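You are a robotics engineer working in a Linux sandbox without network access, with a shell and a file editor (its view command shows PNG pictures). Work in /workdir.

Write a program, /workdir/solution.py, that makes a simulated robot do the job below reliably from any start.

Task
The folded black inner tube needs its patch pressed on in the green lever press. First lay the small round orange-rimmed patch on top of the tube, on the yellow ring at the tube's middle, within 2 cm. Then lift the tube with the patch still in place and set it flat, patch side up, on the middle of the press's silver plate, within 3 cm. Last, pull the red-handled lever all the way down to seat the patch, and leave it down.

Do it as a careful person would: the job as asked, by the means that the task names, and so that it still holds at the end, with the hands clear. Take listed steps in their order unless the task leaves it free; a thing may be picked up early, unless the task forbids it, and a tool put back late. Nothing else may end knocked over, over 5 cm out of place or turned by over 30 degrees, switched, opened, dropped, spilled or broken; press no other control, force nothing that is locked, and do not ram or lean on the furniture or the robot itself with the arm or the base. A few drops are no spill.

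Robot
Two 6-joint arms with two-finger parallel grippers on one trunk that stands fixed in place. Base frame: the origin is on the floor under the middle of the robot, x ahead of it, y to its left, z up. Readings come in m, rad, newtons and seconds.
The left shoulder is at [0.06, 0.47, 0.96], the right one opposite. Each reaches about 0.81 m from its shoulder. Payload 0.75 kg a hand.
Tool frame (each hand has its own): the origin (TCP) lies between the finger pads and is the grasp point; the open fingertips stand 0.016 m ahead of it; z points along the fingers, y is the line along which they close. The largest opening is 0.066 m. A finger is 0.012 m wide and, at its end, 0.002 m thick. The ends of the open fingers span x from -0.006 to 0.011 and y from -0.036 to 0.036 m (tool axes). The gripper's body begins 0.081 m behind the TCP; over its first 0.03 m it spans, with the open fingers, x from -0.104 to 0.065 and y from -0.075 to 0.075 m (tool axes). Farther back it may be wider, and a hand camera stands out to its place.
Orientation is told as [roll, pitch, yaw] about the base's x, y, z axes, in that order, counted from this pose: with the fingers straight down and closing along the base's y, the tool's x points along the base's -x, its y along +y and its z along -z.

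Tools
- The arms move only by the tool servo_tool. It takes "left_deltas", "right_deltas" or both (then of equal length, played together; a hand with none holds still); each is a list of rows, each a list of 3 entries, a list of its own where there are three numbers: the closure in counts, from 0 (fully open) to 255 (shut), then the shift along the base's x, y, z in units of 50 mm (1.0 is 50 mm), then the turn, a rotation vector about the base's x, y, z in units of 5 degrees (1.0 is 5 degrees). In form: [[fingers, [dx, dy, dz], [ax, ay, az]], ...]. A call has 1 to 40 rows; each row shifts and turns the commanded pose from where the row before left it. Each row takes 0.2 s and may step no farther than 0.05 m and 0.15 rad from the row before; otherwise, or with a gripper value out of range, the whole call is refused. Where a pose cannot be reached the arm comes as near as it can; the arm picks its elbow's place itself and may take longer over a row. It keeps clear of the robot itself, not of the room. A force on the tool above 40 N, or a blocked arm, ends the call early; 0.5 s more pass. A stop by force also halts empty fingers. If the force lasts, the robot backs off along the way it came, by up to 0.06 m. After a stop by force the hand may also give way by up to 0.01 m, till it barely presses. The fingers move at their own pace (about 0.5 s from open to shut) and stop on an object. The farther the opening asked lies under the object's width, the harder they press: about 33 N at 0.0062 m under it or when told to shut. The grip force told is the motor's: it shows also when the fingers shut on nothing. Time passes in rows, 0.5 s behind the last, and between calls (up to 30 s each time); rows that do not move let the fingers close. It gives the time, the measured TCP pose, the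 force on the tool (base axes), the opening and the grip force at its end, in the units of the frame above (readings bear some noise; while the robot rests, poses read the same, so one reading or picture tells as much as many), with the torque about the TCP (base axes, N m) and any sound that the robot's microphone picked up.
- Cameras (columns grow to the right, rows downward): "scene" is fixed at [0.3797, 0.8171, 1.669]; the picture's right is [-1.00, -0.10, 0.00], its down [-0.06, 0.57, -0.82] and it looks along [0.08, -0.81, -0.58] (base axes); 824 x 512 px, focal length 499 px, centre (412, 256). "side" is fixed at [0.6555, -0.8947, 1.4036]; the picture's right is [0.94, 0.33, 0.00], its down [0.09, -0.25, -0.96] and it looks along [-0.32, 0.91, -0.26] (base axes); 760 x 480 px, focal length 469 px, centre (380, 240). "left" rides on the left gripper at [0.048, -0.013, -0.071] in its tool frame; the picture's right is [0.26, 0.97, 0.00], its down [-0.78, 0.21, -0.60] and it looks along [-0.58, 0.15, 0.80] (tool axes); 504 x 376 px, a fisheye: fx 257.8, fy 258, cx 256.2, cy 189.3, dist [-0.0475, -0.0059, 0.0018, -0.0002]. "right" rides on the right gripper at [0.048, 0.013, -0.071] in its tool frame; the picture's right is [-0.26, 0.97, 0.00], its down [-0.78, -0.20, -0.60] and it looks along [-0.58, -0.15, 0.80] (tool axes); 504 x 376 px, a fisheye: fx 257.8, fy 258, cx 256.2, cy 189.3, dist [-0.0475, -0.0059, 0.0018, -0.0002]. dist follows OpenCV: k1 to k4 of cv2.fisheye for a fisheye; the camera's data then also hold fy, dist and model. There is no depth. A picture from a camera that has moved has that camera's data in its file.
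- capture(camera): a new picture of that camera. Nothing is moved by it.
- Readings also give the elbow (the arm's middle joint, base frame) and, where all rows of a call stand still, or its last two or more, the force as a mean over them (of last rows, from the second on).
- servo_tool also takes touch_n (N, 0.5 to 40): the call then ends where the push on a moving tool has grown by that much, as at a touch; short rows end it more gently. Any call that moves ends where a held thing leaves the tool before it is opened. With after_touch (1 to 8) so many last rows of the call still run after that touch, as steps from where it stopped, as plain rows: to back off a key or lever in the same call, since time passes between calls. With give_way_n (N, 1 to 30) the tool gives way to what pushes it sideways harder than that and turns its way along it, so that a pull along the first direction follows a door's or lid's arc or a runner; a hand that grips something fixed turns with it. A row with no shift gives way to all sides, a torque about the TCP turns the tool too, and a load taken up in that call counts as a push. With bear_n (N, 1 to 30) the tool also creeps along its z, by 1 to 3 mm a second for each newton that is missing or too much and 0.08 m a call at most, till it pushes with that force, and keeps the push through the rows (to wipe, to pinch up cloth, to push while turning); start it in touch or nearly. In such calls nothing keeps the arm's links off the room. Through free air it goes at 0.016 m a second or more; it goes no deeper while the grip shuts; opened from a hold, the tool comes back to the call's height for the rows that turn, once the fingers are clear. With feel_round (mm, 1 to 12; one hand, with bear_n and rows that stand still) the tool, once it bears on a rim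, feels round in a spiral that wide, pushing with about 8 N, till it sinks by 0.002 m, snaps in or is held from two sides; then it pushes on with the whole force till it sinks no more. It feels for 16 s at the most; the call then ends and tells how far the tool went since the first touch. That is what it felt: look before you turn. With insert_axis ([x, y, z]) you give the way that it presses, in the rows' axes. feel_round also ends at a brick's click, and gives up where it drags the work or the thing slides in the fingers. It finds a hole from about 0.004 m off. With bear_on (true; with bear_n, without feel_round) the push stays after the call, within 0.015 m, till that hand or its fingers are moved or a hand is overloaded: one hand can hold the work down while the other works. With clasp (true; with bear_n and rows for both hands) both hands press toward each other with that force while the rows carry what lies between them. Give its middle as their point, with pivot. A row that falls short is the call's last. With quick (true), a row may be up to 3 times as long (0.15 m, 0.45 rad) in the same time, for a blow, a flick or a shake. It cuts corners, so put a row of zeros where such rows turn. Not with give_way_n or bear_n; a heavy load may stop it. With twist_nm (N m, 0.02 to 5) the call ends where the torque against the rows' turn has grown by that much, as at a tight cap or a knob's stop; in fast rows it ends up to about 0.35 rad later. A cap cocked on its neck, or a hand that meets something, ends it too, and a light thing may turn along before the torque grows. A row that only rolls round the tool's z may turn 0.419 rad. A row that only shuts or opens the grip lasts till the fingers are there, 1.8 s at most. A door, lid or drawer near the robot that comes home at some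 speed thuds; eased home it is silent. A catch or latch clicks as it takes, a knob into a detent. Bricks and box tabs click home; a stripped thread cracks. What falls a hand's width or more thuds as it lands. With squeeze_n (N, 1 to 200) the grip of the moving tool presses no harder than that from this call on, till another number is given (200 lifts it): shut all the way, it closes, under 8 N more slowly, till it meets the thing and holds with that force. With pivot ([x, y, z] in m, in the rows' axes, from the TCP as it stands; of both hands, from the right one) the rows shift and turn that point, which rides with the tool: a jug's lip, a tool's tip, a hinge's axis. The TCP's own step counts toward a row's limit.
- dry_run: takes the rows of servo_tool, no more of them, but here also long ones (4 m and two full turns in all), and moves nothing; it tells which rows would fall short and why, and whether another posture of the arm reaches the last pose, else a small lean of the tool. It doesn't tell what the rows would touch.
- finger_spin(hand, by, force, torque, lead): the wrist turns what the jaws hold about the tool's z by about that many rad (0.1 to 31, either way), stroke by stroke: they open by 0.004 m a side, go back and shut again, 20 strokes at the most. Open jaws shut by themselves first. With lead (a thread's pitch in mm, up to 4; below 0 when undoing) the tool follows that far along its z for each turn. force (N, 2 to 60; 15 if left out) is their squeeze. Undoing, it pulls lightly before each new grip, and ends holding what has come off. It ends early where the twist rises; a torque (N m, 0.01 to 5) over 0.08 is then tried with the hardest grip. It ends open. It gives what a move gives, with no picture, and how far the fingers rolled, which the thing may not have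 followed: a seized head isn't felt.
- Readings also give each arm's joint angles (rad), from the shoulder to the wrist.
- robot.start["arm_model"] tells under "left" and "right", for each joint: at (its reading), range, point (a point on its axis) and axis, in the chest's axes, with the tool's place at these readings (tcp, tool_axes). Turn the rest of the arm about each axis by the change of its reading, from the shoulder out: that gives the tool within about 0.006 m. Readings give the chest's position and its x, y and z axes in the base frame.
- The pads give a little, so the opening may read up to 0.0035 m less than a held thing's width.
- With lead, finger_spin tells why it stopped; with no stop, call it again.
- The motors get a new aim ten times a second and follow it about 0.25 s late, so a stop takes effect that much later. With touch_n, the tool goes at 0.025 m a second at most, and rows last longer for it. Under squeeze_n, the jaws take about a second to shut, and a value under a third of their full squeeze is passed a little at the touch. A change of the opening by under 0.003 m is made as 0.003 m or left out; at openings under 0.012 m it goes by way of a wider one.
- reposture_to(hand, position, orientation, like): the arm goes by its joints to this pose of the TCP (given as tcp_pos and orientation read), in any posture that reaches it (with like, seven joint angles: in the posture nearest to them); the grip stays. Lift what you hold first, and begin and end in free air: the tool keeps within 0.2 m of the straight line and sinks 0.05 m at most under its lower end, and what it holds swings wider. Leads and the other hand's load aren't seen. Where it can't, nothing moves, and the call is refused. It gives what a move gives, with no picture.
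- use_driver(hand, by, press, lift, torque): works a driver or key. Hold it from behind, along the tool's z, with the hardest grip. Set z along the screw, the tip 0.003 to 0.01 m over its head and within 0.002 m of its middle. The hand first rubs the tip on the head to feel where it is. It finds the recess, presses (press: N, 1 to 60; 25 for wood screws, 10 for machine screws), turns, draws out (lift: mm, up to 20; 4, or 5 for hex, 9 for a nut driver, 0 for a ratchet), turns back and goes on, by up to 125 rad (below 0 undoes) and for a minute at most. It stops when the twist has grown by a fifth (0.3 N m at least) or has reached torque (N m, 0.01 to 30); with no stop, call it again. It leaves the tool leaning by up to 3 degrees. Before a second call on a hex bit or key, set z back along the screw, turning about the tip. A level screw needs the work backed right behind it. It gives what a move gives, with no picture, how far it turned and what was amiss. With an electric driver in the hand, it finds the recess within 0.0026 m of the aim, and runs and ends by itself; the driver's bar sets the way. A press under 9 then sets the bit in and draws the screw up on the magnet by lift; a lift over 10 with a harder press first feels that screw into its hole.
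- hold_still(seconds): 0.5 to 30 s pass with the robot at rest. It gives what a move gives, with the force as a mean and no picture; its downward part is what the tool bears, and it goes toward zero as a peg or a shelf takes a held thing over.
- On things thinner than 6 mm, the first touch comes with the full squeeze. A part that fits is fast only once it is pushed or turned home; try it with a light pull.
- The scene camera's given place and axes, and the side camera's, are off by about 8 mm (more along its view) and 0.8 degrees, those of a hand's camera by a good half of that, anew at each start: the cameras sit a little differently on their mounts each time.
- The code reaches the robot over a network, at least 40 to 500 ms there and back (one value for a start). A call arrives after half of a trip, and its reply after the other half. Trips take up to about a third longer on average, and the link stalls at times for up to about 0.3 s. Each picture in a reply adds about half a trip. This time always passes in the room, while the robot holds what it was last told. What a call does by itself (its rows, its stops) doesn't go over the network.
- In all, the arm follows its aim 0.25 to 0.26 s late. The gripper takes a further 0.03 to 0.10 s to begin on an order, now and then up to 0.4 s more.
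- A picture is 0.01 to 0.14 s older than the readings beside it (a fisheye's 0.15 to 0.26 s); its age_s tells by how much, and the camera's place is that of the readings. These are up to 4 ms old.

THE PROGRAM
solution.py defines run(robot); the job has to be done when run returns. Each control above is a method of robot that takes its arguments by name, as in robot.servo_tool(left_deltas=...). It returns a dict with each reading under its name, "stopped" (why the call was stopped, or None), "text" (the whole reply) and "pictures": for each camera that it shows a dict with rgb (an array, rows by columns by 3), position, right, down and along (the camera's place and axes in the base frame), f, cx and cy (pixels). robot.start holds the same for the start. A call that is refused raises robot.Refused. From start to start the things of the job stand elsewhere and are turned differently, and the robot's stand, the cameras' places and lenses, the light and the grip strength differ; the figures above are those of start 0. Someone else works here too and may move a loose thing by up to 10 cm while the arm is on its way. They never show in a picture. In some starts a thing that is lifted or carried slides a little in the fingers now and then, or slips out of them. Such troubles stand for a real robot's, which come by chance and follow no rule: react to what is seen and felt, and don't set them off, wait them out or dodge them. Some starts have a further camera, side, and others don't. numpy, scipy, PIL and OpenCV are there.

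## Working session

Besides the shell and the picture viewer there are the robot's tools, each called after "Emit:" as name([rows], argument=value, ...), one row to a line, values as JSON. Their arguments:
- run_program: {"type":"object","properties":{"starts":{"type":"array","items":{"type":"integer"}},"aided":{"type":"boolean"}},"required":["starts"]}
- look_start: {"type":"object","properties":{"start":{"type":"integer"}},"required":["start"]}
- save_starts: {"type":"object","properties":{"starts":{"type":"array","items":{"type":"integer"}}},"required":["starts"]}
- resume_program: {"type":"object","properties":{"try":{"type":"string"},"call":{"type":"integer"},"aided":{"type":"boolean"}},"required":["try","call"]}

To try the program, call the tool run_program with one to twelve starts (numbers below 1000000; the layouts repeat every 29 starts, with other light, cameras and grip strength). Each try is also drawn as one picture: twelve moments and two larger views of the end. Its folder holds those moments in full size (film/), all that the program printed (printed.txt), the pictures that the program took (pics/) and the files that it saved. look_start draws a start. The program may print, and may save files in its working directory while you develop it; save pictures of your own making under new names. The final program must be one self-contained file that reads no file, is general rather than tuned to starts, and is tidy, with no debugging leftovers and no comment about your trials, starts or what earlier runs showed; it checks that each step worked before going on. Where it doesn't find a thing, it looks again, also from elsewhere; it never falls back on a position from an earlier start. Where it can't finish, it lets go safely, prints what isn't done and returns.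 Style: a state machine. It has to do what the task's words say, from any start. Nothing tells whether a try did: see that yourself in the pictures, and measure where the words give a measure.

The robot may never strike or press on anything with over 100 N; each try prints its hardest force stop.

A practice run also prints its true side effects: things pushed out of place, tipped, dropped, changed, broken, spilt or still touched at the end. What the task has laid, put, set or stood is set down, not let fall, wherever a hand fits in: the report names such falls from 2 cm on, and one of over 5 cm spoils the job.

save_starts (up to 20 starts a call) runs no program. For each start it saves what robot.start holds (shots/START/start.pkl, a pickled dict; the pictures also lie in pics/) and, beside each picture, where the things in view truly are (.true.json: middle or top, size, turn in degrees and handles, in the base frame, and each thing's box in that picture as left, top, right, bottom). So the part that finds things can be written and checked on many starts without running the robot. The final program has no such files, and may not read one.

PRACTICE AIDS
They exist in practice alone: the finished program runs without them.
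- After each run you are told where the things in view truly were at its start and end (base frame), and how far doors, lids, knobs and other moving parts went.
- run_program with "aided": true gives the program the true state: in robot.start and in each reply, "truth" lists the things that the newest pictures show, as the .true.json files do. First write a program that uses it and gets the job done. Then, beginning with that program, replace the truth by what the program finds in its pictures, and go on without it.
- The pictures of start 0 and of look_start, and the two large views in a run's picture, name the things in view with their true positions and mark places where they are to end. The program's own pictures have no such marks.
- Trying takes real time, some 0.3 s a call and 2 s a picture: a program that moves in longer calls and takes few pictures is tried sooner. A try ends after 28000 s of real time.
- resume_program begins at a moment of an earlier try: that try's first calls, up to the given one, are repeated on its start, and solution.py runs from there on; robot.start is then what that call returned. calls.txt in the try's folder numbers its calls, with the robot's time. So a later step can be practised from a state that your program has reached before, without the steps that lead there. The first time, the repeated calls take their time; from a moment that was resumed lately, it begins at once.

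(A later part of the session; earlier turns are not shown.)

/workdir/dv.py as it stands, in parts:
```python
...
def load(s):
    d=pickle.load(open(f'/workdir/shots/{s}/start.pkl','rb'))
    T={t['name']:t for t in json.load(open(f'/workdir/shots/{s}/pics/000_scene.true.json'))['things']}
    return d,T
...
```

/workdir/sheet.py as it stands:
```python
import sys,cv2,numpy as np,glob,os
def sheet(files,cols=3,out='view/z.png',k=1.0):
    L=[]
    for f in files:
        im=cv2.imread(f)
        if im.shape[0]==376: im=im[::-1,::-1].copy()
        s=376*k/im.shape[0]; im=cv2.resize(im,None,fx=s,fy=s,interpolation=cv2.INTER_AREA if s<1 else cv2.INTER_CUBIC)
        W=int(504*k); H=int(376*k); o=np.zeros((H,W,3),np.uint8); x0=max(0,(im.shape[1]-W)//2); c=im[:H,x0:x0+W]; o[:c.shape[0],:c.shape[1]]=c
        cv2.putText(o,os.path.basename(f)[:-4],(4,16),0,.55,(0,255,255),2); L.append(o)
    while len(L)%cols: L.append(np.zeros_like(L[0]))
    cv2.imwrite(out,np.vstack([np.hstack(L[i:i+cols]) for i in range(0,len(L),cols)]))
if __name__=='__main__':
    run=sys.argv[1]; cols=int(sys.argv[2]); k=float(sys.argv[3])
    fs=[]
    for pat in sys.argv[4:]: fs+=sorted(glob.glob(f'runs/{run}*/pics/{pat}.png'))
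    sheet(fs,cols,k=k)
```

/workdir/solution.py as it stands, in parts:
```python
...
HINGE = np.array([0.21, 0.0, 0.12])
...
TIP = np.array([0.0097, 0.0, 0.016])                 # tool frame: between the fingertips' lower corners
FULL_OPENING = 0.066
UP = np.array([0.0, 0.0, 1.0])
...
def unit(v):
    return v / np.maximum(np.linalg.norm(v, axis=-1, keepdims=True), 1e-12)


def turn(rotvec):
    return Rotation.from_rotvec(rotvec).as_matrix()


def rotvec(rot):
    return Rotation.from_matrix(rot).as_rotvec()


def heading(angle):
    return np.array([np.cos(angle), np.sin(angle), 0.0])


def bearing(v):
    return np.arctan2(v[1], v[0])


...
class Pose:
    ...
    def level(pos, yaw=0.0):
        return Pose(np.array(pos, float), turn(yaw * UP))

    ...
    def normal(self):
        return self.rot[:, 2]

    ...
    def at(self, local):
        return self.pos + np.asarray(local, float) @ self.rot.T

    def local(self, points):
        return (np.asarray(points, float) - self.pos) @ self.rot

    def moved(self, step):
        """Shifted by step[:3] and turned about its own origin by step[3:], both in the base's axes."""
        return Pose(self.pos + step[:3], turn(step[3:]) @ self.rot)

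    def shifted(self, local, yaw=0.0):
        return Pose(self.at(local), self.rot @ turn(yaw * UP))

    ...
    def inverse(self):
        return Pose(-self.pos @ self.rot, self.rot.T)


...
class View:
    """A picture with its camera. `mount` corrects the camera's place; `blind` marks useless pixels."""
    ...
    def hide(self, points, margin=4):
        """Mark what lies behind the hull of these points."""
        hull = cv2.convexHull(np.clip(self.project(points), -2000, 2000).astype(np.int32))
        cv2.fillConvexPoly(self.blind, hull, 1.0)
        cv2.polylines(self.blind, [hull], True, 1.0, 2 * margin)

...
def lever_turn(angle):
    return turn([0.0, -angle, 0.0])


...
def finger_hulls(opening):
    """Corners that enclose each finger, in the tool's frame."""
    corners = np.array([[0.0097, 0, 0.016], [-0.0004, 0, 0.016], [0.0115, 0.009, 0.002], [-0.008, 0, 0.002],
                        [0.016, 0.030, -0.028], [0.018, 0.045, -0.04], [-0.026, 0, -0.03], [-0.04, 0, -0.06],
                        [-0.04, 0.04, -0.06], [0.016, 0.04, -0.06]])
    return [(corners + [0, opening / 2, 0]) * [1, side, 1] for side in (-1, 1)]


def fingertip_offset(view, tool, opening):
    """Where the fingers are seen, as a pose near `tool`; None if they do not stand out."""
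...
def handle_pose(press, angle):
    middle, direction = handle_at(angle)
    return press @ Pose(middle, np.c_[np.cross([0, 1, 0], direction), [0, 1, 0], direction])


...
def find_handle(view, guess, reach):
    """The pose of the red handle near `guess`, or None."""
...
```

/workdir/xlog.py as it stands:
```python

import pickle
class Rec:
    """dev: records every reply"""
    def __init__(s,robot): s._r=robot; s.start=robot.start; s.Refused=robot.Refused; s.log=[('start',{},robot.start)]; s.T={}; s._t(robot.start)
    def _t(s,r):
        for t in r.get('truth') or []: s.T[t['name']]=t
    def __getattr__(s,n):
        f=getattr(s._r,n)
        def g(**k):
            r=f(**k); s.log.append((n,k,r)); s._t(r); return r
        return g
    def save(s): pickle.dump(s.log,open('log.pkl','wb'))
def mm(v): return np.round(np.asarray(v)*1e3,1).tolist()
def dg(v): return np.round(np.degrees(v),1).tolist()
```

```bash
cd /workdir && cat > src/40_arm.py <<'E'
# ---------------------------------------------------------------- the arms

FINGERS_DOWN = np.diag([-1.0, 1.0, -1.0])
SHOULDER_SLACK = 0.033       # rad that the shoulder's command turns, on reversing, before the joint follows


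def grip_rotation(azimuth, tilt):
    """Fingers that close level, pointing toward `azimuth` and `tilt` away from straight down."""
    return turn(azimuth * UP) @ turn([0.0, -tilt, 0.0]) @ FINGERS_DOWN


def lean_of(pose):
    """The least turn that takes the true upright to a seen thing's normal."""
    return turn(unit(np.cross(UP, pose.normal)) * pose.tilt)


def tool_at(tip, rot):
    return Pose(tip - rot @ TIP, rot)


def between(path, stride, swing):
    """Poses along straight lines through a path, at most `stride` and `swing` apart, without the first."""
    poses = []
    for a, b in zip(path, path[1:]):
        step = np.r_[b.pos - a.pos, rotvec(b.rot @ a.rot.T)]
        count = int(np.ceil(max(np.linalg.norm(step[:3]) / stride, np.linalg.norm(step[3:]) / swing, 1)))
        poses += [a.moved(step * i / count) for i in range(1, count + 1)]
    return poses


class Arm:
    """One arm with its hand camera. All moves are steps from the measured pose, since the soft joints sag."""

    def __init__(self, robot, side):
        self.robot, self.side = robot, side
        self.grip, self.mount, self.slack = 0, None, SHOULDER_SLACK / 2
        self.read(robot.start)
        self.home = self.pose
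        model = robot.start["arm_model"][side]
        shoulder, elbow, wrist = (np.array(model["point"][i]) for i in (1, 3, 5))
        self.shoulder = shoulder + robot.start["chest position"]
        self.span = np.linalg.norm(elbow - shoulder) + np.linalg.norm(wrist - elbow)
        self.hand_length = np.linalg.norm(model["tcp"] - wrist)
        self.calibrate(robot.start["pictures"].get(side))

    def read(self, reply):
        rot = Rotation.from_euler("xyz", reply[self.side + "_orientation"]).as_matrix() @ FINGERS_DOWN
        self.pose = Pose(np.array(reply[self.side + "_tcp_pos"]), rot)
        self.opening = reply[self.side + "_gripper_width"]
        self.force = np.array(reply[self.side + "_force"])
        self.stopped = reply["stopped"]

    def wrist(self, pose):
        return pose.pos - self.hand_length * pose.normal

    def stretch(self, pose):
        """The share of its full span that the arm needs for a tool pose."""
        return np.linalg.norm(self.wrist(pose) - self.shoulder) / self.span

    def shoulder_angle(self, pose):
        """How far the upper arm points above the level."""
        return np.arcsin(unit(self.wrist(pose) - self.shoulder)[2]) + np.arccos(min(self.stretch(pose), 1.0))

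    def elbow(self, pose):
        angle = self.shoulder_angle(pose)
        outward = heading(bearing(self.wrist(pose) - self.shoulder))
        return self.shoulder + self.span / 2 * (np.cos(angle) * outward + np.sin(angle) * UP)

    def raised(self, pose, angle):
        """A tool pose after the shoulder alone has turned upward."""
        spin = turn(angle * np.cross(heading(bearing(self.wrist(pose) - self.shoulder)), UP))
        return Pose(self.shoulder + spin @ (pose.pos - self.shoulder), spin @ pose.rot)

    def play(self, aims, **options):
        """Command one pose a row, beginning with the present one; False if the robot stopped them."""
        rows = [[self.grip, ((b.pos - a.pos) / 0.05).tolist(), (np.degrees(rotvec(b.rot @ a.rot.T)) / 5).tolist()]
                for a, b in zip(aims, aims[1:] + aims[-1:])]
        for first in range(0, len(rows), 40):
            self.read(self.robot.servo_tool(**{self.side + "_deltas": rows[first:first + 40]}, **options))
            if self.stopped:
                return False
        return True

    def follow(self, path, speed):
        """Pass through tool poses at `speed` (m/s), taking up the shoulder's slack wherever it reverses."""
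        aims, slack, angle = [self.pose], self.slack, self.shoulder_angle(self.pose)
        for pose in between([self.pose, *path], 0.2 * speed, min(1.5 * speed, 0.11)):
            change = self.shoulder_angle(pose) - angle
            if abs(change) > 0.006:
                slack, angle = SHOULDER_SLACK * (change > 0), angle + change
            aims.append(self.raised(pose, slack - self.slack))
        done = self.play(aims)
        short = self.shoulder_angle(path[-1]) - self.shoulder_angle(self.pose)
        self.slack = np.clip(slack + short, 0, SHOULDER_SLACK) if done else SHOULDER_SLACK / 2
        return done

    def go(self, *path, speed=0.11, within=None):
        """Follow a path; with `within`, make up what the soft joints leave to the last pose."""
        done = self.follow(path, speed)
        for _ in range(3):
            if not done or within is None or np.linalg.norm(path[-1].pos - self.pose.pos) < within:
                break
            done = self.follow(path[-1:], speed)
        return done

    def set_opening(self, opening, **options):
        self.grip = int(round(255 * (1 - opening / FULL_OPENING)))
        return self.play([self.pose], **options)

    def calibrate(self, picture):
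        """Set the camera's true place on the hand from where it sees the fingertips."""
        if picture is None or self.opening < 0.045:
            return
        view = View(picture)
        seen = fingertip_offset(view, self.pose, self.opening)
        if seen is not None:
            self.mount = view.camera.inverse() @ self.pose @ seen.inverse() @ view.camera

    def look(self):
        picture = self.robot.capture(camera=self.side)["pictures"][self.side]
        if self.mount is None:
            self.calibrate(picture)
        view = View(picture, self.mount)
        for hull in finger_hulls(self.opening):
            view.hide(self.pose.at(hull), 4 if self.mount else 20)
        return view


E
cat > e5.py <<'E'
def run(robot):
    robot=Rec(robot)
    try: go(robot)
    finally: robot.save()
def go(robot):
    a=Arm(robot,'left'); print('mount',a.mount and mm(a.mount.pos))
    P=Pose.level(robot.T['vulcaniser plate']['top']); LV='tube vulcaniser clamp lever'
    H=handle_pose(P,0); az=max(bearing(H.pos-a.shoulder),np.radians(-20))/2; tilt=np.radians(50); deep=.015
    def tool(H): 
        G=grip_rotation(az,tilt); return Pose(H.pos+deep*G[:,2],G)
    while a.stretch(tool(H))>.95: tilt+=np.radians(1)
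    print('az',dg(az),'tilt',dg(tilt))
    def back(p,d): return p.shifted([0,0,-d])
    def see(tag,guess,reach=.05):
        v=a.look(); q=find_handle(v,guess,reach); now=robot.T[LV]['now']; tr=handle_pose(P,np.radians(now))
        print(len(robot.log)-1,tag,'lever',now,'true in tool',mm(a.pose.local(tr.pos)),'seen in tool',q and mm(a.pose.local(q.pos)),'F',a.force.tolist(),'w',mm(a.opening),a.stopped or '')
        return q
    t=back(tool(H),.14)
    a.go(Pose(np.array([min(t.pos[0],.3),(t.pos[1]+.47)/2,t.pos[2]-.03]),t.rot),t,within=.01); print('err',mm(a.pose.pos-t.pos))
    H=see('far',H,.08) or H
    t=back(tool(H),.08); a.go(t,within=.005); H=see('near',H) or H
    t=back(tool(H),.04); a.go(t,within=.003); H=see('nearer',H) or H
    a.go(tool(H),speed=.05,within=.003); see('at',H)
    a.set_opening(0); see('shut',H)
    p0=a.pose; hinge=P.at(HINGE)+H.pos-handle_pose(P,0).pos
    for ang in (8,16,24,32,38,41,44,47,50):
        Q=lever_turn(np.radians(ang)); 
        t=Pose(hinge+Q@(p0.pos-hinge),lever_turn(np.radians(ang)*FOLLOW)@p0.rot)
        ok=a.go(t,speed=.06); see('arc %d err %s'%(ang,mm(a.pose.pos-t.pos)),Pose(hinge+Q@(H.pos-hinge),Q@H.rot))
        if not ok: break
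    a.set_opening(.066); a.go(back(a.pose,.1)); robot.capture(camera='scene'); print(robot.T[LV]['now'])
FOLLOW=0.5
E
cat src/*.py xlog.py e5.py > solution.py
```

```text
(no output)
```

Emit:
run_program(starts=[2,3,7,12], aided=true)

```text
start 2: the program ran to its end; ended at 28 s after 19 calls; force stops 1, the hardest at 40 N; side effects: vulcaniser arm was not taken as far as it goes; picture: runs/007_start2/film.png
truly, at the start (base frame, m): tube patch middle [0.554, -0.091, 0.881], turned 75.0 degrees; folded inner tube middle [0.571, 0.092, 0.897], turned 90.0 degrees; vulcaniser plate top [0.64, 0.3, 0.9], turned -90.0 degrees; tube vulcaniser clamp lever middle [0.709, 0.3, 1.116], turned to 0.0 degrees (shut 0.0, open 40.0); tube vulcaniser switch middle [0.486, 0.42, 0.83], turned to 0.0 degrees (shut 0.0, open 90.0)
truly, at the end (base frame, m): tube patch middle [0.554, -0.091, 0.881], turned 75.0 degrees; folded inner tube middle [0.571, 0.092, 0.897], turned 90.0 degrees; vulcaniser plate top [0.64, 0.3, 0.9], turned -90.0 degrees; tube vulcaniser clamp lever middle [0.705, 0.3, 1.109], turned to 2.8 degrees (shut 0.0, open 40.0)
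truly, parts that move: tube vulcaniser clamp lever turns from 0 (shut) to 40 (open) degrees: 0 at the start, 0 to 2.8 on the way, 2.8 at the end; tube vulcaniser switch turns from 0 (shut) to 90 (open) degrees: 0 at the start, 0 to 0 on the way, 0 at the end
mount [0.7, 1.1, -5.9]
az -8.0 tilt 77.0
err [4.0, -1.9, -4.2]
3 far lever 0.0 true in tool [-4.2, 1.0, 119.9] seen in tool [-17.4, -5.1, 140.8] F [-0.2, -1.0, -8.7] w 66.0 
6 near lever 0.0 true in tool [13.5, 5.5, 43.7] seen in tool [7.0, 1.0, 43.5] F [-17.6, 7.2, -15.6] w 66.0 
9 nearer lever 0.0 true in tool [8.1, 3.8, 25.0] seen in tool [-8.6, -2.4, 7.7] F [-7.0, 3.6, -4.6] w 66.0 
12 at lever 0.0 true in tool [17.2, 6.4, 1.5] seen in tool None F [-22.6, 8.1, -18.6] w 66.0 
14 shut lever 0.0 true in tool [17.4, 4.5, 1.3] seen in tool None F [-6.4, 1.0, -0.5] w 24.6 
16 arc 8 err [27.8, -0.9, 22.2] lever 1.8 true in tool [18.1, 5.0, 0.6] seen in tool None F [-2.3, -0.3, 3.4] w 24.4 stopped in row 3 (left hand): the force on the tool passed its limit at 40 N (the readings are from after the stop); the commanded pose is now the measured one
2.8

start 3: the program ran to its end; ended at 16 s after 16 calls; force stops 1, the hardest at 40 N; side effects: vulcaniser arm was not taken as far as it goes; picture: runs/007_start3/film.png
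truly, at the start (base frame, m): tube patch middle [0.321, -0.095, 0.881], turned -22.0 degrees; folded inner tube middle [0.479, -0.08, 0.897], turned 90.0 degrees; vulcaniser plate top [0.44, 0.2, 0.9], turned -90.0 degrees; tube vulcaniser clamp lever middle [0.509, 0.2, 1.116], turned to 0.0 degrees (shut 0.0, open 40.0); tube vulcaniser switch middle [0.286, 0.32, 0.83], turned to 0.0 degrees (shut 0.0, open 90.0)
truly, at the end (base frame, m): tube patch middle [0.321, -0.095, 0.881], turned -22.0 degrees; folded inner tube middle [0.479, -0.08, 0.897], turned 90.0 degrees; vulcaniser plate top [0.44, 0.2, 0.9], turned -90.0 degrees; tube vulcaniser clamp lever middle [0.505, 0.2, 1.11], turned to 2.4 degrees (shut 0.0, open 40.0)
truly, parts that move: tube vulcaniser clamp lever turns from 0 (shut) to 40 (open) degrees: 0 at the start, 0 to 2.4 on the way, 2.4 at the end; tube vulcaniser switch turns from 0 (shut) to 90 (open) degrees: 0 at the start, 0 to 0 on the way, 0 at the end
mount [-2.3, -3.0, 1.5]
az -10.0 tilt 50.0
err [0.2, -1.8, -1.1]
3 far lever 0.0 true in tool [-0.7, 1.3, 123.9] seen in tool [1.2, 1.3, 122.8] F [6.9, -12.3, 17.8] w 66.1 
5 near lever 0.0 true in tool [-3.8, -0.0, 63.7] seen in tool [-1.5, 0.5, 59.7] F [10.3, -14.9, 21.6] w 66.1 
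7 nearer lever 0.0 true in tool [-2.4, -2.2, 29.6] seen in tool None F [11.0, -14.9, 19.0] w 66.1 
9 at lever 0.0 true in tool [-2.2, -2.1, -9.1] seen in tool None F [-0.1, -2.0, 7.5] w 66.1 
11 shut lever 0.0 true in tool [-3.6, -2.0, -12.4] seen in tool None F [-0.3, -3.9, 8.5] w 29.6 
13 arc 8 err [24.4, -0.2, 21.3] lever 2.3 true in tool [-2.5, -1.9, -12.6] seen in tool None F [-4.6, 0.0, 3.3] w 29.3 stopped in row 3 (left hand): the force on the tool passed its limit at 40 N (the readings are from after the stop); the commanded pose is now the measured one
2.4

start 7: the program ran to its end; ended at 21 s after 17 calls; force stops 1, the hardest at 40 N; side effects: vulcaniser arm was not taken as far as it goes; picture: runs/007_start7/film.png
truly, at the start (base frame, m): tube patch middle [0.438, -0.202, 0.881], turned -80.0 degrees; folded inner tube middle [0.523, -0.062, 0.897], turned 90.0 degrees; vulcaniser plate top [0.54, 0.2, 0.9], turned -90.0 degrees; tube vulcaniser clamp lever middle [0.609, 0.2, 1.116], turned to 0.0 degrees (shut 0.0, open 40.0); tube vulcaniser switch middle [0.386, 0.32, 0.83], turned to 0.0 degrees (shut 0.0, open 90.0)
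truly, at the end (base frame, m): tube patch middle [0.438, -0.202, 0.881], turned -80.0 degrees; folded inner tube middle [0.523, -0.062, 0.897], turned 90.0 degrees; vulcaniser plate top [0.54, 0.2, 0.9], turned -90.0 degrees; tube vulcaniser clamp lever middle [0.608, 0.2, 1.114], turned to 0.9 degrees (shut 0.0, open 40.0)
truly, parts that move: tube vulcaniser clamp lever turns from 0 (shut) to 40 (open) degrees: 0 at the start, 0 to 1 on the way, 0.9 at the end; tube vulcaniser switch turns from 0 (shut) to 90 (open) degrees: 0 at the start, 0 to 0 on the way, 0 at the end
mount [1.5, 7.4, -1.5]
az -10.0 tilt 65.0
err [0.3, -0.1, 2.0]
3 far lever 0.0 true in tool [1.7, -0.2, 125.6] seen in tool [12.1, 1.6, 127.7] F [-1.3, 0.1, -9.5] w 66.0 
5 near lever 0.0 true in tool [-10.1, -1.6, 61.8] seen in tool [0.4, 2.5, 78.2] F [0.7, -2.3, 10.0] w 66.0 
8 nearer lever 0.0 true in tool [-10.9, -5.2, 7.5] seen in tool None F [-15.2, 13.0, -17.0] w 66.0 
10 at lever 0.0 true in tool [-12.1, -1.9, -31.1] seen in tool None F [-18.8, 12.2, -16.0] w 66.0 
12 shut lever -0.0 true in tool [-10.6, -6.9, -32.3] seen in tool None F [-22.5, 15.6, -13.7] w 27.4 
14 arc 8 err [30.8, 0.2, 25.5] lever 1.0 true in tool [-10.5, -6.9, -32.3] seen in tool None F [-23.5, 14.4, -16.6] w 27.1 stopped in row 3 (left hand): the force on the tool passed its limit at 40 N (the readings are from after the stop); the commanded pose is now the measured one
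0.9

start 12: the program ran to its end; ended at 26 s after 21 calls; force stops 1, the hardest at 40 N; side effects: vulcaniser arm was not taken as far as it goes; picture: runs/007_start12/film.png
truly, at the start (base frame, m): tube patch middle [0.533, -0.079, 0.881], turned -71.0 degrees; folded inner tube middle [0.431, 0.063, 0.897], turned 90.0 degrees; vulcaniser plate top [0.54, 0.3, 0.9], turned -90.0 degrees; tube vulcaniser clamp lever middle [0.609, 0.3, 1.116], turned to 0.0 degrees (shut 0.0, open 40.0); tube vulcaniser switch middle [0.386, 0.42, 0.83], turned to 0.0 degrees (shut 0.0, open 90.0)
truly, at the end (base frame, m): tube patch middle [0.533, -0.079, 0.881], turned -71.0 degrees; folded inner tube middle [0.431, 0.063, 0.897], turned 90.0 degrees; vulcaniser plate top [0.54, 0.3, 0.9], turned -90.0 degrees; tube vulcaniser clamp lever middle [0.608, 0.3, 1.114], turned to 0.9 degrees (shut 0.0, open 40.0)
truly, parts that move: tube vulcaniser clamp lever turns from 0 (shut) to 40 (open) degrees: 0 at the start, 0 to 1 on the way, 0.9 at the end; tube vulcaniser switch turns from 0 (shut) to 90 (open) degrees: 0 at the start, 0 to 0 on the way, 0 at the end
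mount [2.0, 1.8, 4.7]
az -9.6 tilt 54.0
err [0.1, -0.8, 0.7]
3 far lever 0.0 true in tool [0.4, 0.8, 125.2] seen in tool [-10.7, 7.9, 128.2] F [-12.7, 8.8, -26.2] w 65.9 
6 near lever 0.0 true in tool [9.3, -6.5, 58.0] seen in tool [4.5, -5.6, 58.5] F [1.9, -1.4, -2.9] w 65.9 
9 nearer lever 0.0 true in tool [4.8, -1.1, 23.3] seen in tool [2.1, -6.0, 15.4] F [4.5, -1.6, 12.3] w 65.9 
14 at lever 0.0 true in tool [2.4, 5.7, -6.2] seen in tool None F [14.5, -7.0, 10.6] w 65.9 
16 shut lever 0.1 true in tool [2.9, 6.2, -5.9] seen in tool None F [16.6, -13.4, 16.3] w 35.9 
18 arc 8 err [30.6, -0.1, 26.0] lever 0.9 true in tool [2.9, 6.3, -5.8] seen in tool None F [-23.7, 6.1, -19.6] w 34.8 stopped in row 2 (left hand): the force on the tool passed its limit at 40 N (the readings are from after the stop); the commanded pose is now the measured one
0.9
```

```bash
cd /workdir && for s in 2 3 7 12; do python3 d7.py runs/007_start$s left; done; python3 - <<'E'
import pickle
L=pickle.load(open('/workdir/runs/007_start3/log.pkl','rb'))
print(L[13-1][1]); print(L[13-1][2]['text'])
print(L[13][2]['text'])
E
```

```text
  1 serv dcmd    424    223   -217   -487  -1271    475 | dq    427    220   -199   -492  -1281    484 | err     3    -3    18    -5   -10     9 | z 1.305
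  2 serv dcmd     -3    -34    -18      6      6    -10 | dq     -1      0    -25      2     10     -9 | err     4    31    11   -10    -6    11 | z 1.314
  4 serv dcmd    -47    300   -308     93     10    -90 | dq    -49    270   -303     99      9    -98 | err     2     1    16    -4    -7     3 | z 1.306
  5 serv dcmd      3      4    -23     -3      9      1 | dq      0      6    -28      9     12     -5 | err    -1     3    11     8    -4    -3 | z 1.313
  7 serv dcmd    -11     47    -22      2    -24     -3 | dq     -7     45    -14     -3    -30      2 | err     3     1    19     3    -9     2 | z 1.299
  8 serv dcmd     -5      0    -11      6      7     -6 | dq     -4      5    -23      0     16     -2 | err     3     6     7    -3    -1     5 | z 1.304
 10 serv dcmd     -9    125   -191     52     62    -61 | dq     -5    114   -164     34     44    -40 | err     8    -5    34   -21   -19    26 | z 1.302
 11 serv dcmd     -5      6    -30     21     19    -24 | dq     -5     10    -37     21     22    -23 | err     8    -2    27   -21   -16    27 | z 1.307
 13 serv dcmd      1      1      1     -2      1      3 | dq     -2      2     -3      2      4    -14 | err     4    -0    24   -17   -13     9 | z 1.307
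stopped in row 3 (left hand): the force on the tool passed its limit at 40 N (the readings are from after the stop); the commanded pose is now the measured one
 15 serv dcmd     13    -47    116    -48    -52     30 | dq      9    -47     92    -31    -39     21 | err    -0     0    -0    -0    -0    -0 | z 1.301
 17 serv dcmd      0     -0      3     -5     -1      4 | dq      0      0      6    -11     -5      5 | err    -0     0     3    -6    -4     1 | z 1.300
 18 serv dcmd     69   -353    369   -119     -0    118 | dq     66   -339    356   -104     -2    105 | err    -3    14   -10     9    -6   -12 | z 1.330
  1 serv dcmd   1002    509  -1163   -622    -72    428 | dq   1007    506  -1152   -628    -79    433 | err     5    -3    11    -6    -7     5 | z 1.364
  2 serv dcmd     -6    -27    -24      9     14    -10 | dq     -2      2    -35      2     19    -16 | err    10    26     1   -12    -2    -1 | z 1.369
  4 serv dcmd   -116   -104    361    104   -259     83 | dq   -118    -94    347    111   -249     75 | err     7    36   -13    -6     8    -9 | z 1.329
  6 serv dcmd    -53     -0    103     28   -117     21 | dq    -54     -5    108     27   -119     23 | err     7    32    -8    -6     6    -7 | z 1.307
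  8 serv dcmd    -53     58     61     29   -102      2 | dq    -53     27     65     27   -105     10 | err     7     0    -5    -9     3     1 | z 1.282
 10 serv dcmd     -1     -1      1      2     -1     -1 | dq     -2      0     11      0     -8      0 | err     6     1     5   -10    -4     2 | z 1.279
stopped in row 3 (left hand): the force on the tool passed its limit at 40 N (the readings are from after the stop); the commanded pose is now the measured one
 12 serv dcmd     29    -53    113    -39    -53     23 | dq     23    -54    108    -29    -49     21 | err    -0     0     0     0    -0    -0 | z 1.272
 14 serv dcmd      0     -1      1     -0     -3      0 | dq      0      0      0      0     -2      0 | err    -0     1    -1     0     1    -0 | z 1.272
 15 serv dcmd    165    -74   -187    -95    278     -7 | dq    169    -52   -191    -98    279     -7 | err     4    22    -6    -3     2     0 | z 1.335
  1 serv dcmd    828    309   -553   -635   -706    578 | dq    831    300   -529   -642   -717    584 | err     3    -9    24    -7   -11     6 | z 1.332
  2 serv dcmd     -2    -33    -24      8     15     -6 | dq     -2      0    -42      9     26    -15 | err     3    24     6    -6    -0    -2 | z 1.345
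  4 serv dcmd   -102     96     73     52   -166      7 | dq   -101     72     59     50   -164      8 | err     4     0    -8    -8     2    -1 | z 1.307
  6 serv dcmd    -70    123    -77     49    -70    -40 | dq    -72    120    -52     53    -72    -34 | err     2    -3    17    -3    -1     5 | z 1.274
  7 serv dcmd      2      2    -26     -4      1     -5 | dq      0      2    -23     -7      0      0 | err     1    -2    20    -7    -1    10 | z 1.283
  9 serv dcmd    -42    110    -99     43    -27    -41 | dq    -37    105    -85     35    -38    -34 | err     6    -8    34   -15   -12    17 | z 1.266
 11 serv dcmd      1     -0      1     -6     -1      4 | dq     -7      3     -9    -11      8    -45 | err    -3    -4    24   -20    -3   -32 | z 1.267
stopped in row 3 (left hand): the force on the tool passed its limit at 40 N (the readings are from after the stop); the commanded pose is now the measured one
 13 serv dcmd      6    -35     94    -60    -48     -1 | dq      9    -31     70    -40    -45     31 | err    -0     0    -0    -0    -0    -0 | z 1.264
 15 serv dcmd     -1     -2      2      2     -2     -3 | dq      0      0     -2     -2      2      0 | err     1     2    -4    -4     4     3 | z 1.265
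 16 serv dcmd    126   -263    185    -89    119     76 | dq    117   -244    173    -87    103     74 | err    -8    21   -16    -2   -12     1 | z 1.311
  1 serv dcmd    502    352   -844   -270   -415    227 | dq    501    342   -812   -272   -433    232 | err    -1   -10    32    -2   -18     5 | z 1.352
  2 serv dcmd      0     -2    -41      6     22     -8 | dq      2      5    -54      5     31     -9 | err     0    -3    19    -2    -9     5 | z 1.364
  4 serv dcmd    -83    115      1     61   -116    -31 | dq    -79    112      5     58   -113    -28 | err     5    -7    23    -5    -6     8 | z 1.328
  5 serv dcmd     -0    -33     -6     -1     -2     -1 | dq     -1      0     -9      1      0     -4 | err     4    27    20    -4    -4     4 | z 1.332
  7 serv dcmd     -4     40    101     -3   -114     23 | dq     -6      9     86     -3   -112     18 | err     2    -5     5    -4    -2    -0 | z 1.312
  8 serv dcmd      2     10     -7     -0      8      3 | dq      2      7      2     -2     -2      5 | err     1    -7    15    -5   -12     2 | z 1.308
 10 serv dcmd     -1     54      0      0    -50     11 | dq     -2     64     -6      4    -38      9 | err     0     3     8    -1    -1    -1 | z 1.284
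 11 serv dcmd      2    -35      6     -5    -10      1 | dq      4     -2     -1     -9    -12      2 | err     2    36     1    -5    -3     0 | z 1.286
 12 serv dcmd     -3     -7      5      6      3     -1 | dq      0     -8      1      2      0      1 | err     5    35    -3    -9    -5     2 | z 1.291
 13 serv dcmd     -2      0      4      2      1      0 | dq     -2     -2      6      7      1      0 | err     5    32    -1    -4    -6     2 | z 1.288
 15 serv dcmd      2      0      1     -3     -1      1 | dq      4      0      1     -6      0     -3 | err     7    32    -2    -7    -4    -3 | z 1.288
stopped in row 2 (left hand): the force on the tool passed its limit at 40 N (the readings are from after the stop); the commanded pose is now the measured one
 17 serv dcmd     14      8     44    -22    -21    -14 | dq      7    -24     46    -15    -17    -11 | err    -0     0    -0    -0     0    -0 | z 1.286
 19 serv dcmd      0     -3      2      2     -2      1 | dq     -2      1     -6      8     -2     18 | err    -2     4    -8     6    -0    17 | z 1.287
 20 serv dcmd     70   -166    -40    -45    198      8 | dq     64   -129    -68    -42    203      2 | err    -8    40   -37     9     5    11 | z 1.346
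{'left_deltas': [[255, [-0.317472832916601, 0.15135827404024416, 0.1593353486976845], [-0.271410947734306, -0.4633085680705588, 0.0023685674578421485]], [255, [-0.16380146161721898, -0.00017397862156820487, -0.14872551817231017], [-0.0060849800817041316, -0.19358063687553984, 0.0046441003396853415]], [255, [-0.16374950757934492, -0.0002836052622501306, -0.14875751929204206], [-0.0061685732330408, -0.1931762332905675, 0.0047442837232183075]], [255, [-0.16370233848468474, -0.00040499318029185716, -0.14879218390820625], [-0.006235677449111165, -0.19275135249179562, 0.004845630622165942]], [255, [0.0, 0.0, 0.0], [0.0, 0.0, 0.0]]]}
t: 12.7
left_tcp_pos: [0.4478, 0.2005, 1.2719]
left_orientation: [0.026, -0.888, -0.206]
left_force: [-4.6, 0.0, 3.3]
left_torque: [-0.02, -0.32, -0.02]
left_gripper_width: 0.0293
left_gripper_force: 32.9
left_joint angles: [0.801, 0.045, 0.0, 1.037, -0.492, 1.311, 0.546]
left_elbow: [0.111, 0.4169, 1.257]
right_tcp_pos: [0.3004, -0.4698, 1.1585]
right_orientation: [0.001, 0.007, 0.002]
right_force: [-1.0, 0.1, -0.7]
right_torque: [0.0, -0.1, 0.02]
right_gripper_width: 0.0661
right_gripper_force: 0.1
right_joint angles: [0.0, -0.335, 0.0, 1.583, 0.002, 1.902, -0.002]
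right_elbow: [0.0172, -0.4702, 1.2631]
left joints allow a turn about the tool's z of: [3.491, -2.443]
chest position: [-0.0003, 0.0001, 0.9602]
chest axes: [[1.0, 0.0, 0.0004], [0.0, 1.0, -0.0002], [-0.0004, 0.0002, 1.0]]
stops so far: 1, the hardest at 40 N
stopped in row 3 (left hand): the force on the tool passed its limit at 40 N (the readings are from after the stop); the commanded pose is now the measured one
taken
```

```bash
cd /workdir && python3 sheet.py 007 4 0.85 '*left'; ls runs/007_start2/pics
```

```text
000_left.json
000_left.png
000_right.json
000_right.png
000_scene.json
000_scene.png
000_side.json
000_side.png
004_left.json
004_left.png
008_left.json
008_left.png
011_left.json
011_left.png
015_left.json
015_left.png
017_left.json
017_left.png
020_left.json
020_left.png
023_scene.json
023_scene.png
```

View /workdir/view/z.png

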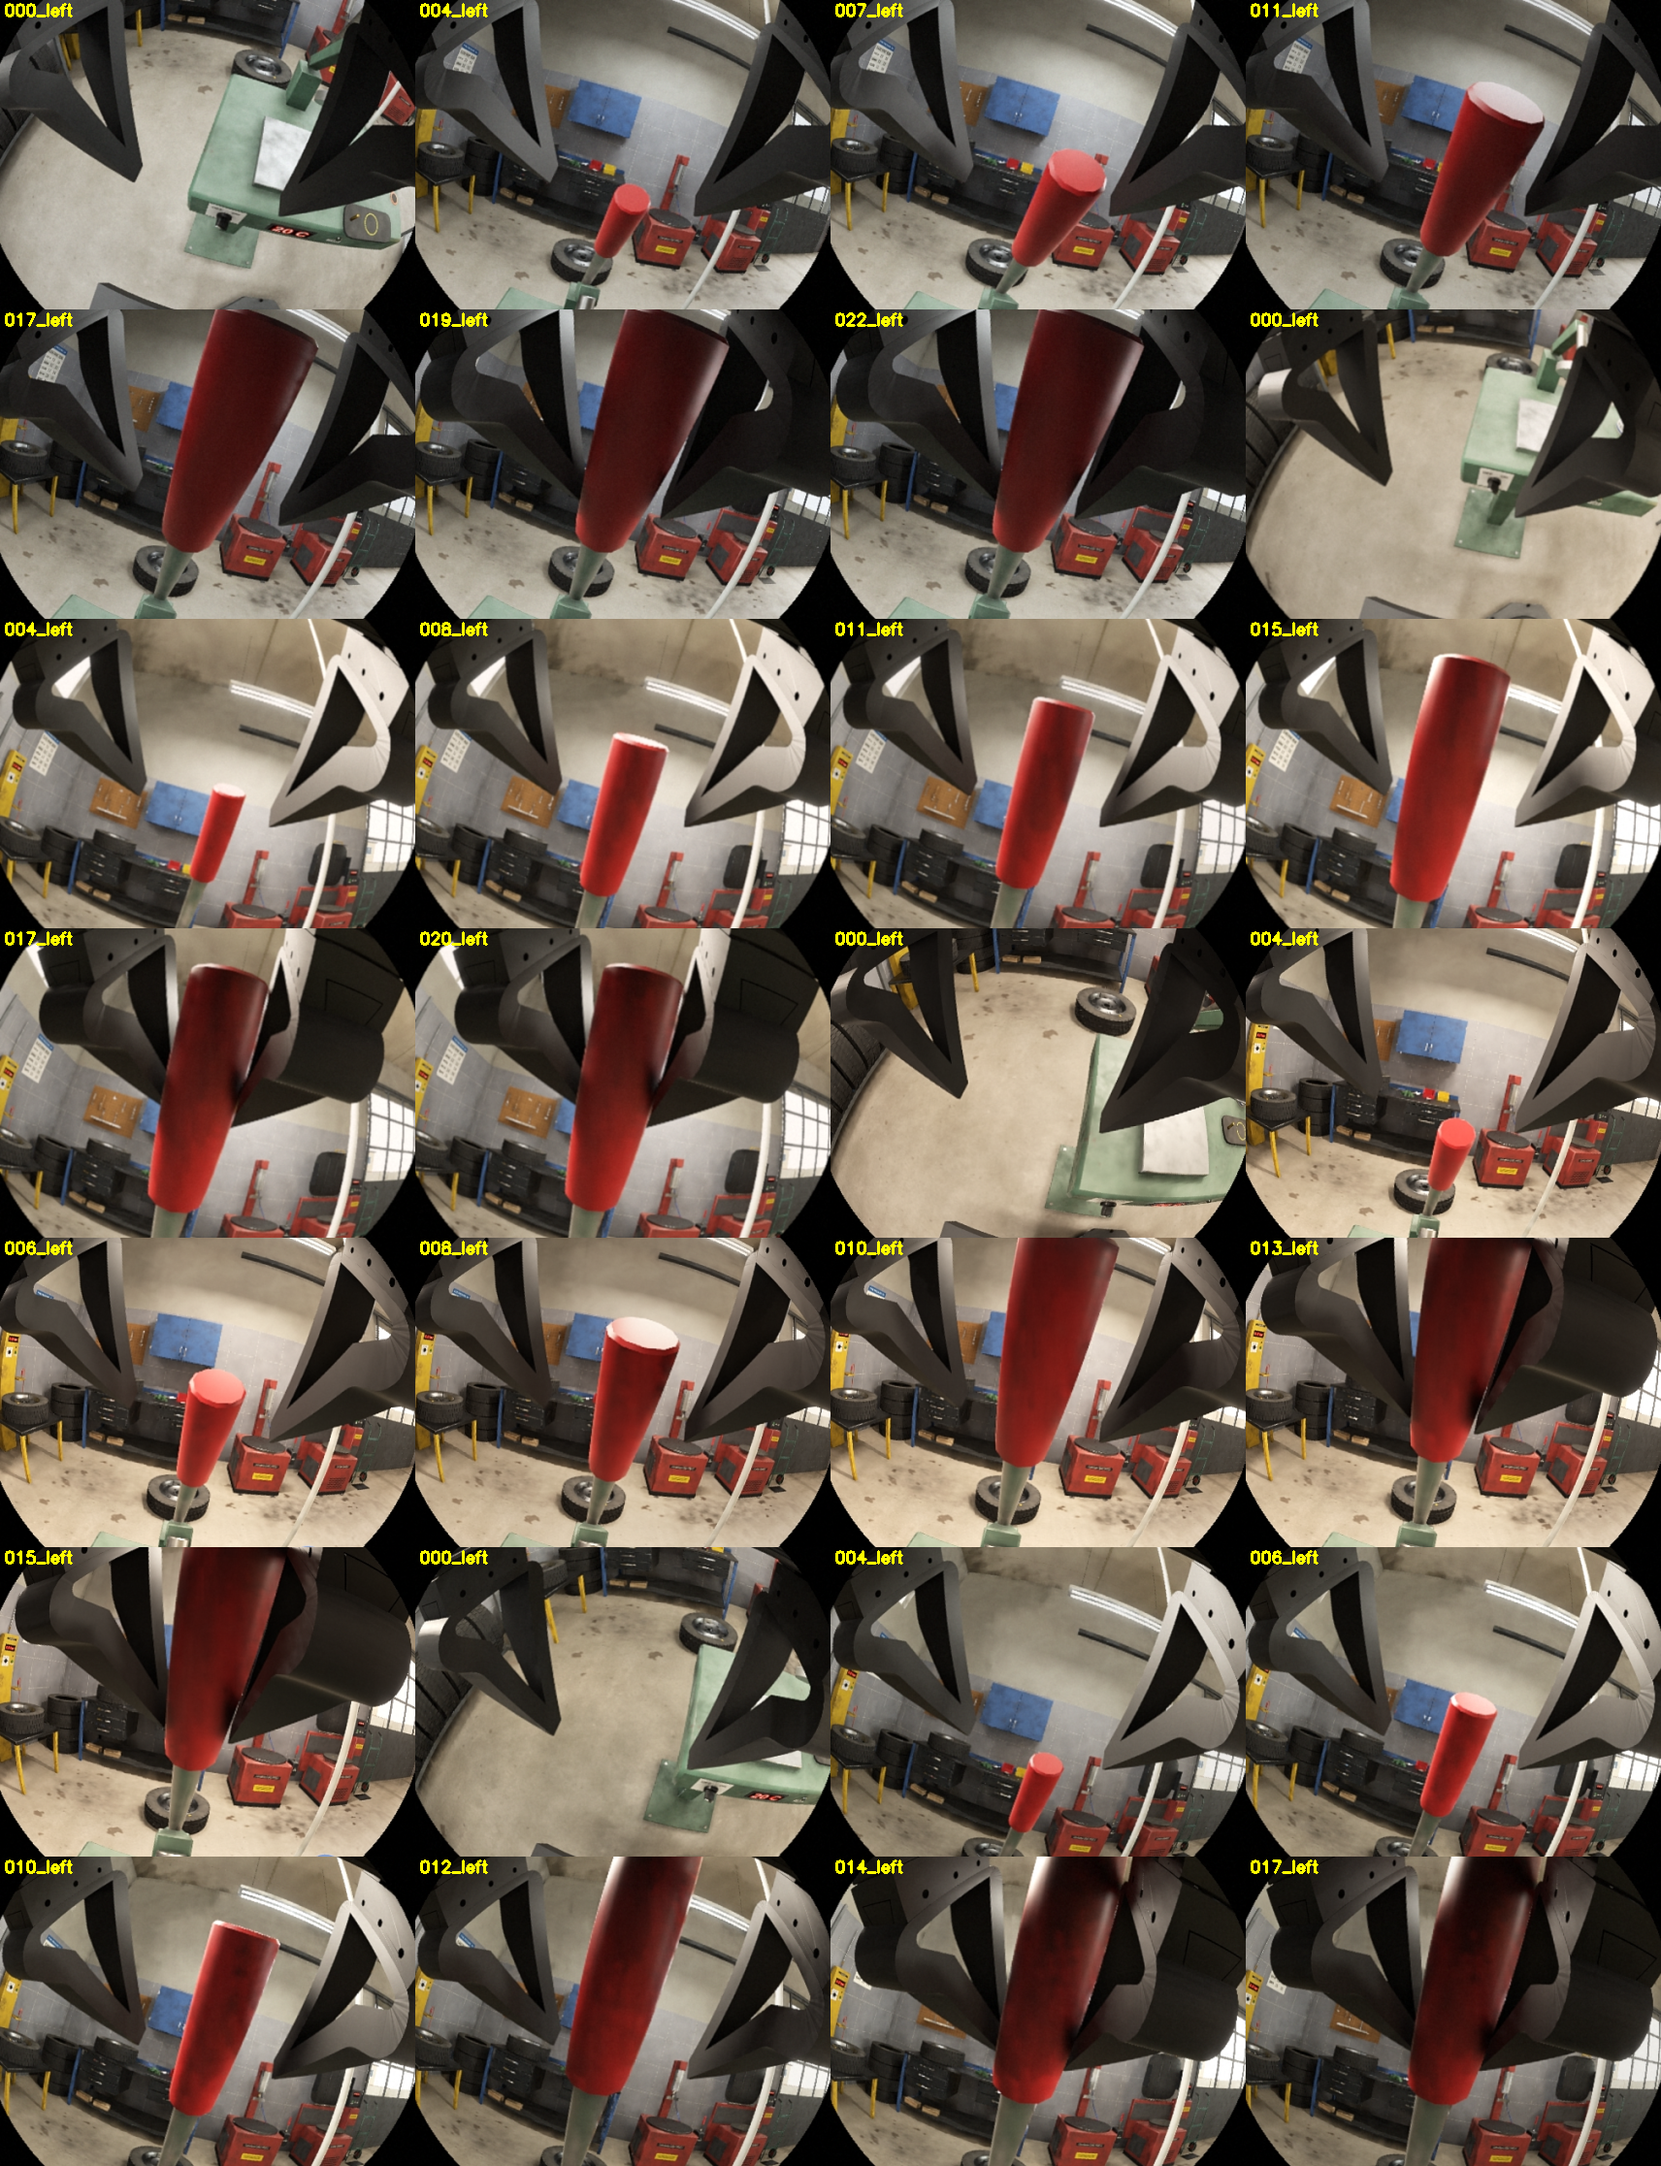

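```bash
cd /workdir && cat > e5.py <<'E'
def run(robot):
    robot=Rec(robot)
    try: go(robot)
    finally: robot.save()
def go(robot):
    a=Arm(robot,'left'); print('mount',a.mount and mm(a.mount.pos))
    P=Pose.level(robot.T['vulcaniser plate']['top']); LV='tube vulcaniser clamp lever'
    H=handle_pose(P,0); az=np.radians(-6); tilt=np.radians(100); deep=.015
    def tool(H): 
        G=grip_rotation(az,tilt); return Pose(H.pos+deep*G[:,2],G)
    print('az',dg(az),'tilt',dg(tilt),'stretch',a.stretch(tool(H)))
    def back(p,d): return p.shifted([0,0,-d])
    def see(tag,guess,reach=.05):
        v=a.look(); q=find_handle(v,guess,reach); now=robot.T[LV]['now']; tr=handle_pose(P,np.radians(now))
        print(len(robot.log)-1,tag,'lever',now,'true',mm(a.pose.local(tr.pos)),'seen',q and mm(a.pose.local(q.pos)),'F',a.force.tolist(),'w',mm(a.opening),(a.stopped or '')[:70])
        return q
    t=back(tool(H),.13)
    a.go(Pose(np.array([min(t.pos[0],.3),(t.pos[1]+.47)/2,t.pos[2]-.03]),t.rot),t,within=.01); print('err',mm(a.pose.pos-t.pos),robot.log[-1][2]['left_joint angles'])
    H=see('far',H,.08) or H
    t=back(tool(H),.06); a.go(t,within=.005); H=see('near',H) or H
    a.go(tool(H),speed=.05,within=.003); see('at',H)
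    a.set_opening(0); see('shut',H)
    p0=a.pose; hinge=P.at(HINGE)+H.pos-handle_pose(P,0).pos; last=p0; stops=0
    for ang in (4,10,20,30,38,41,44,47,50):
        Q=lever_turn(np.radians(ang)); 
        t=Pose(hinge+Q@(p0.pos-hinge),lever_turn(np.radians(ang)*FOLLOW)@p0.rot)
        ok=a.play([a.pose]+between([a.pose,t],.007,.1)); see('arc %d err %s'%(ang,mm(a.pose.pos-t.pos)),Pose(hinge+Q@(H.pos-hinge),Q@H.rot))
        stops+=not ok
        if stops>2 or a.opening<.01: break
    print(robot.log[-2][2]['left_joint angles'])
    a.set_opening(.066); a.go(back(a.pose,.1)); robot.capture(camera='scene'); print(robot.T[LV]['now'])
FOLLOW=0.0
E
cat src/*.py xlog.py e5.py > solution.py
```

```text
(no output)
```

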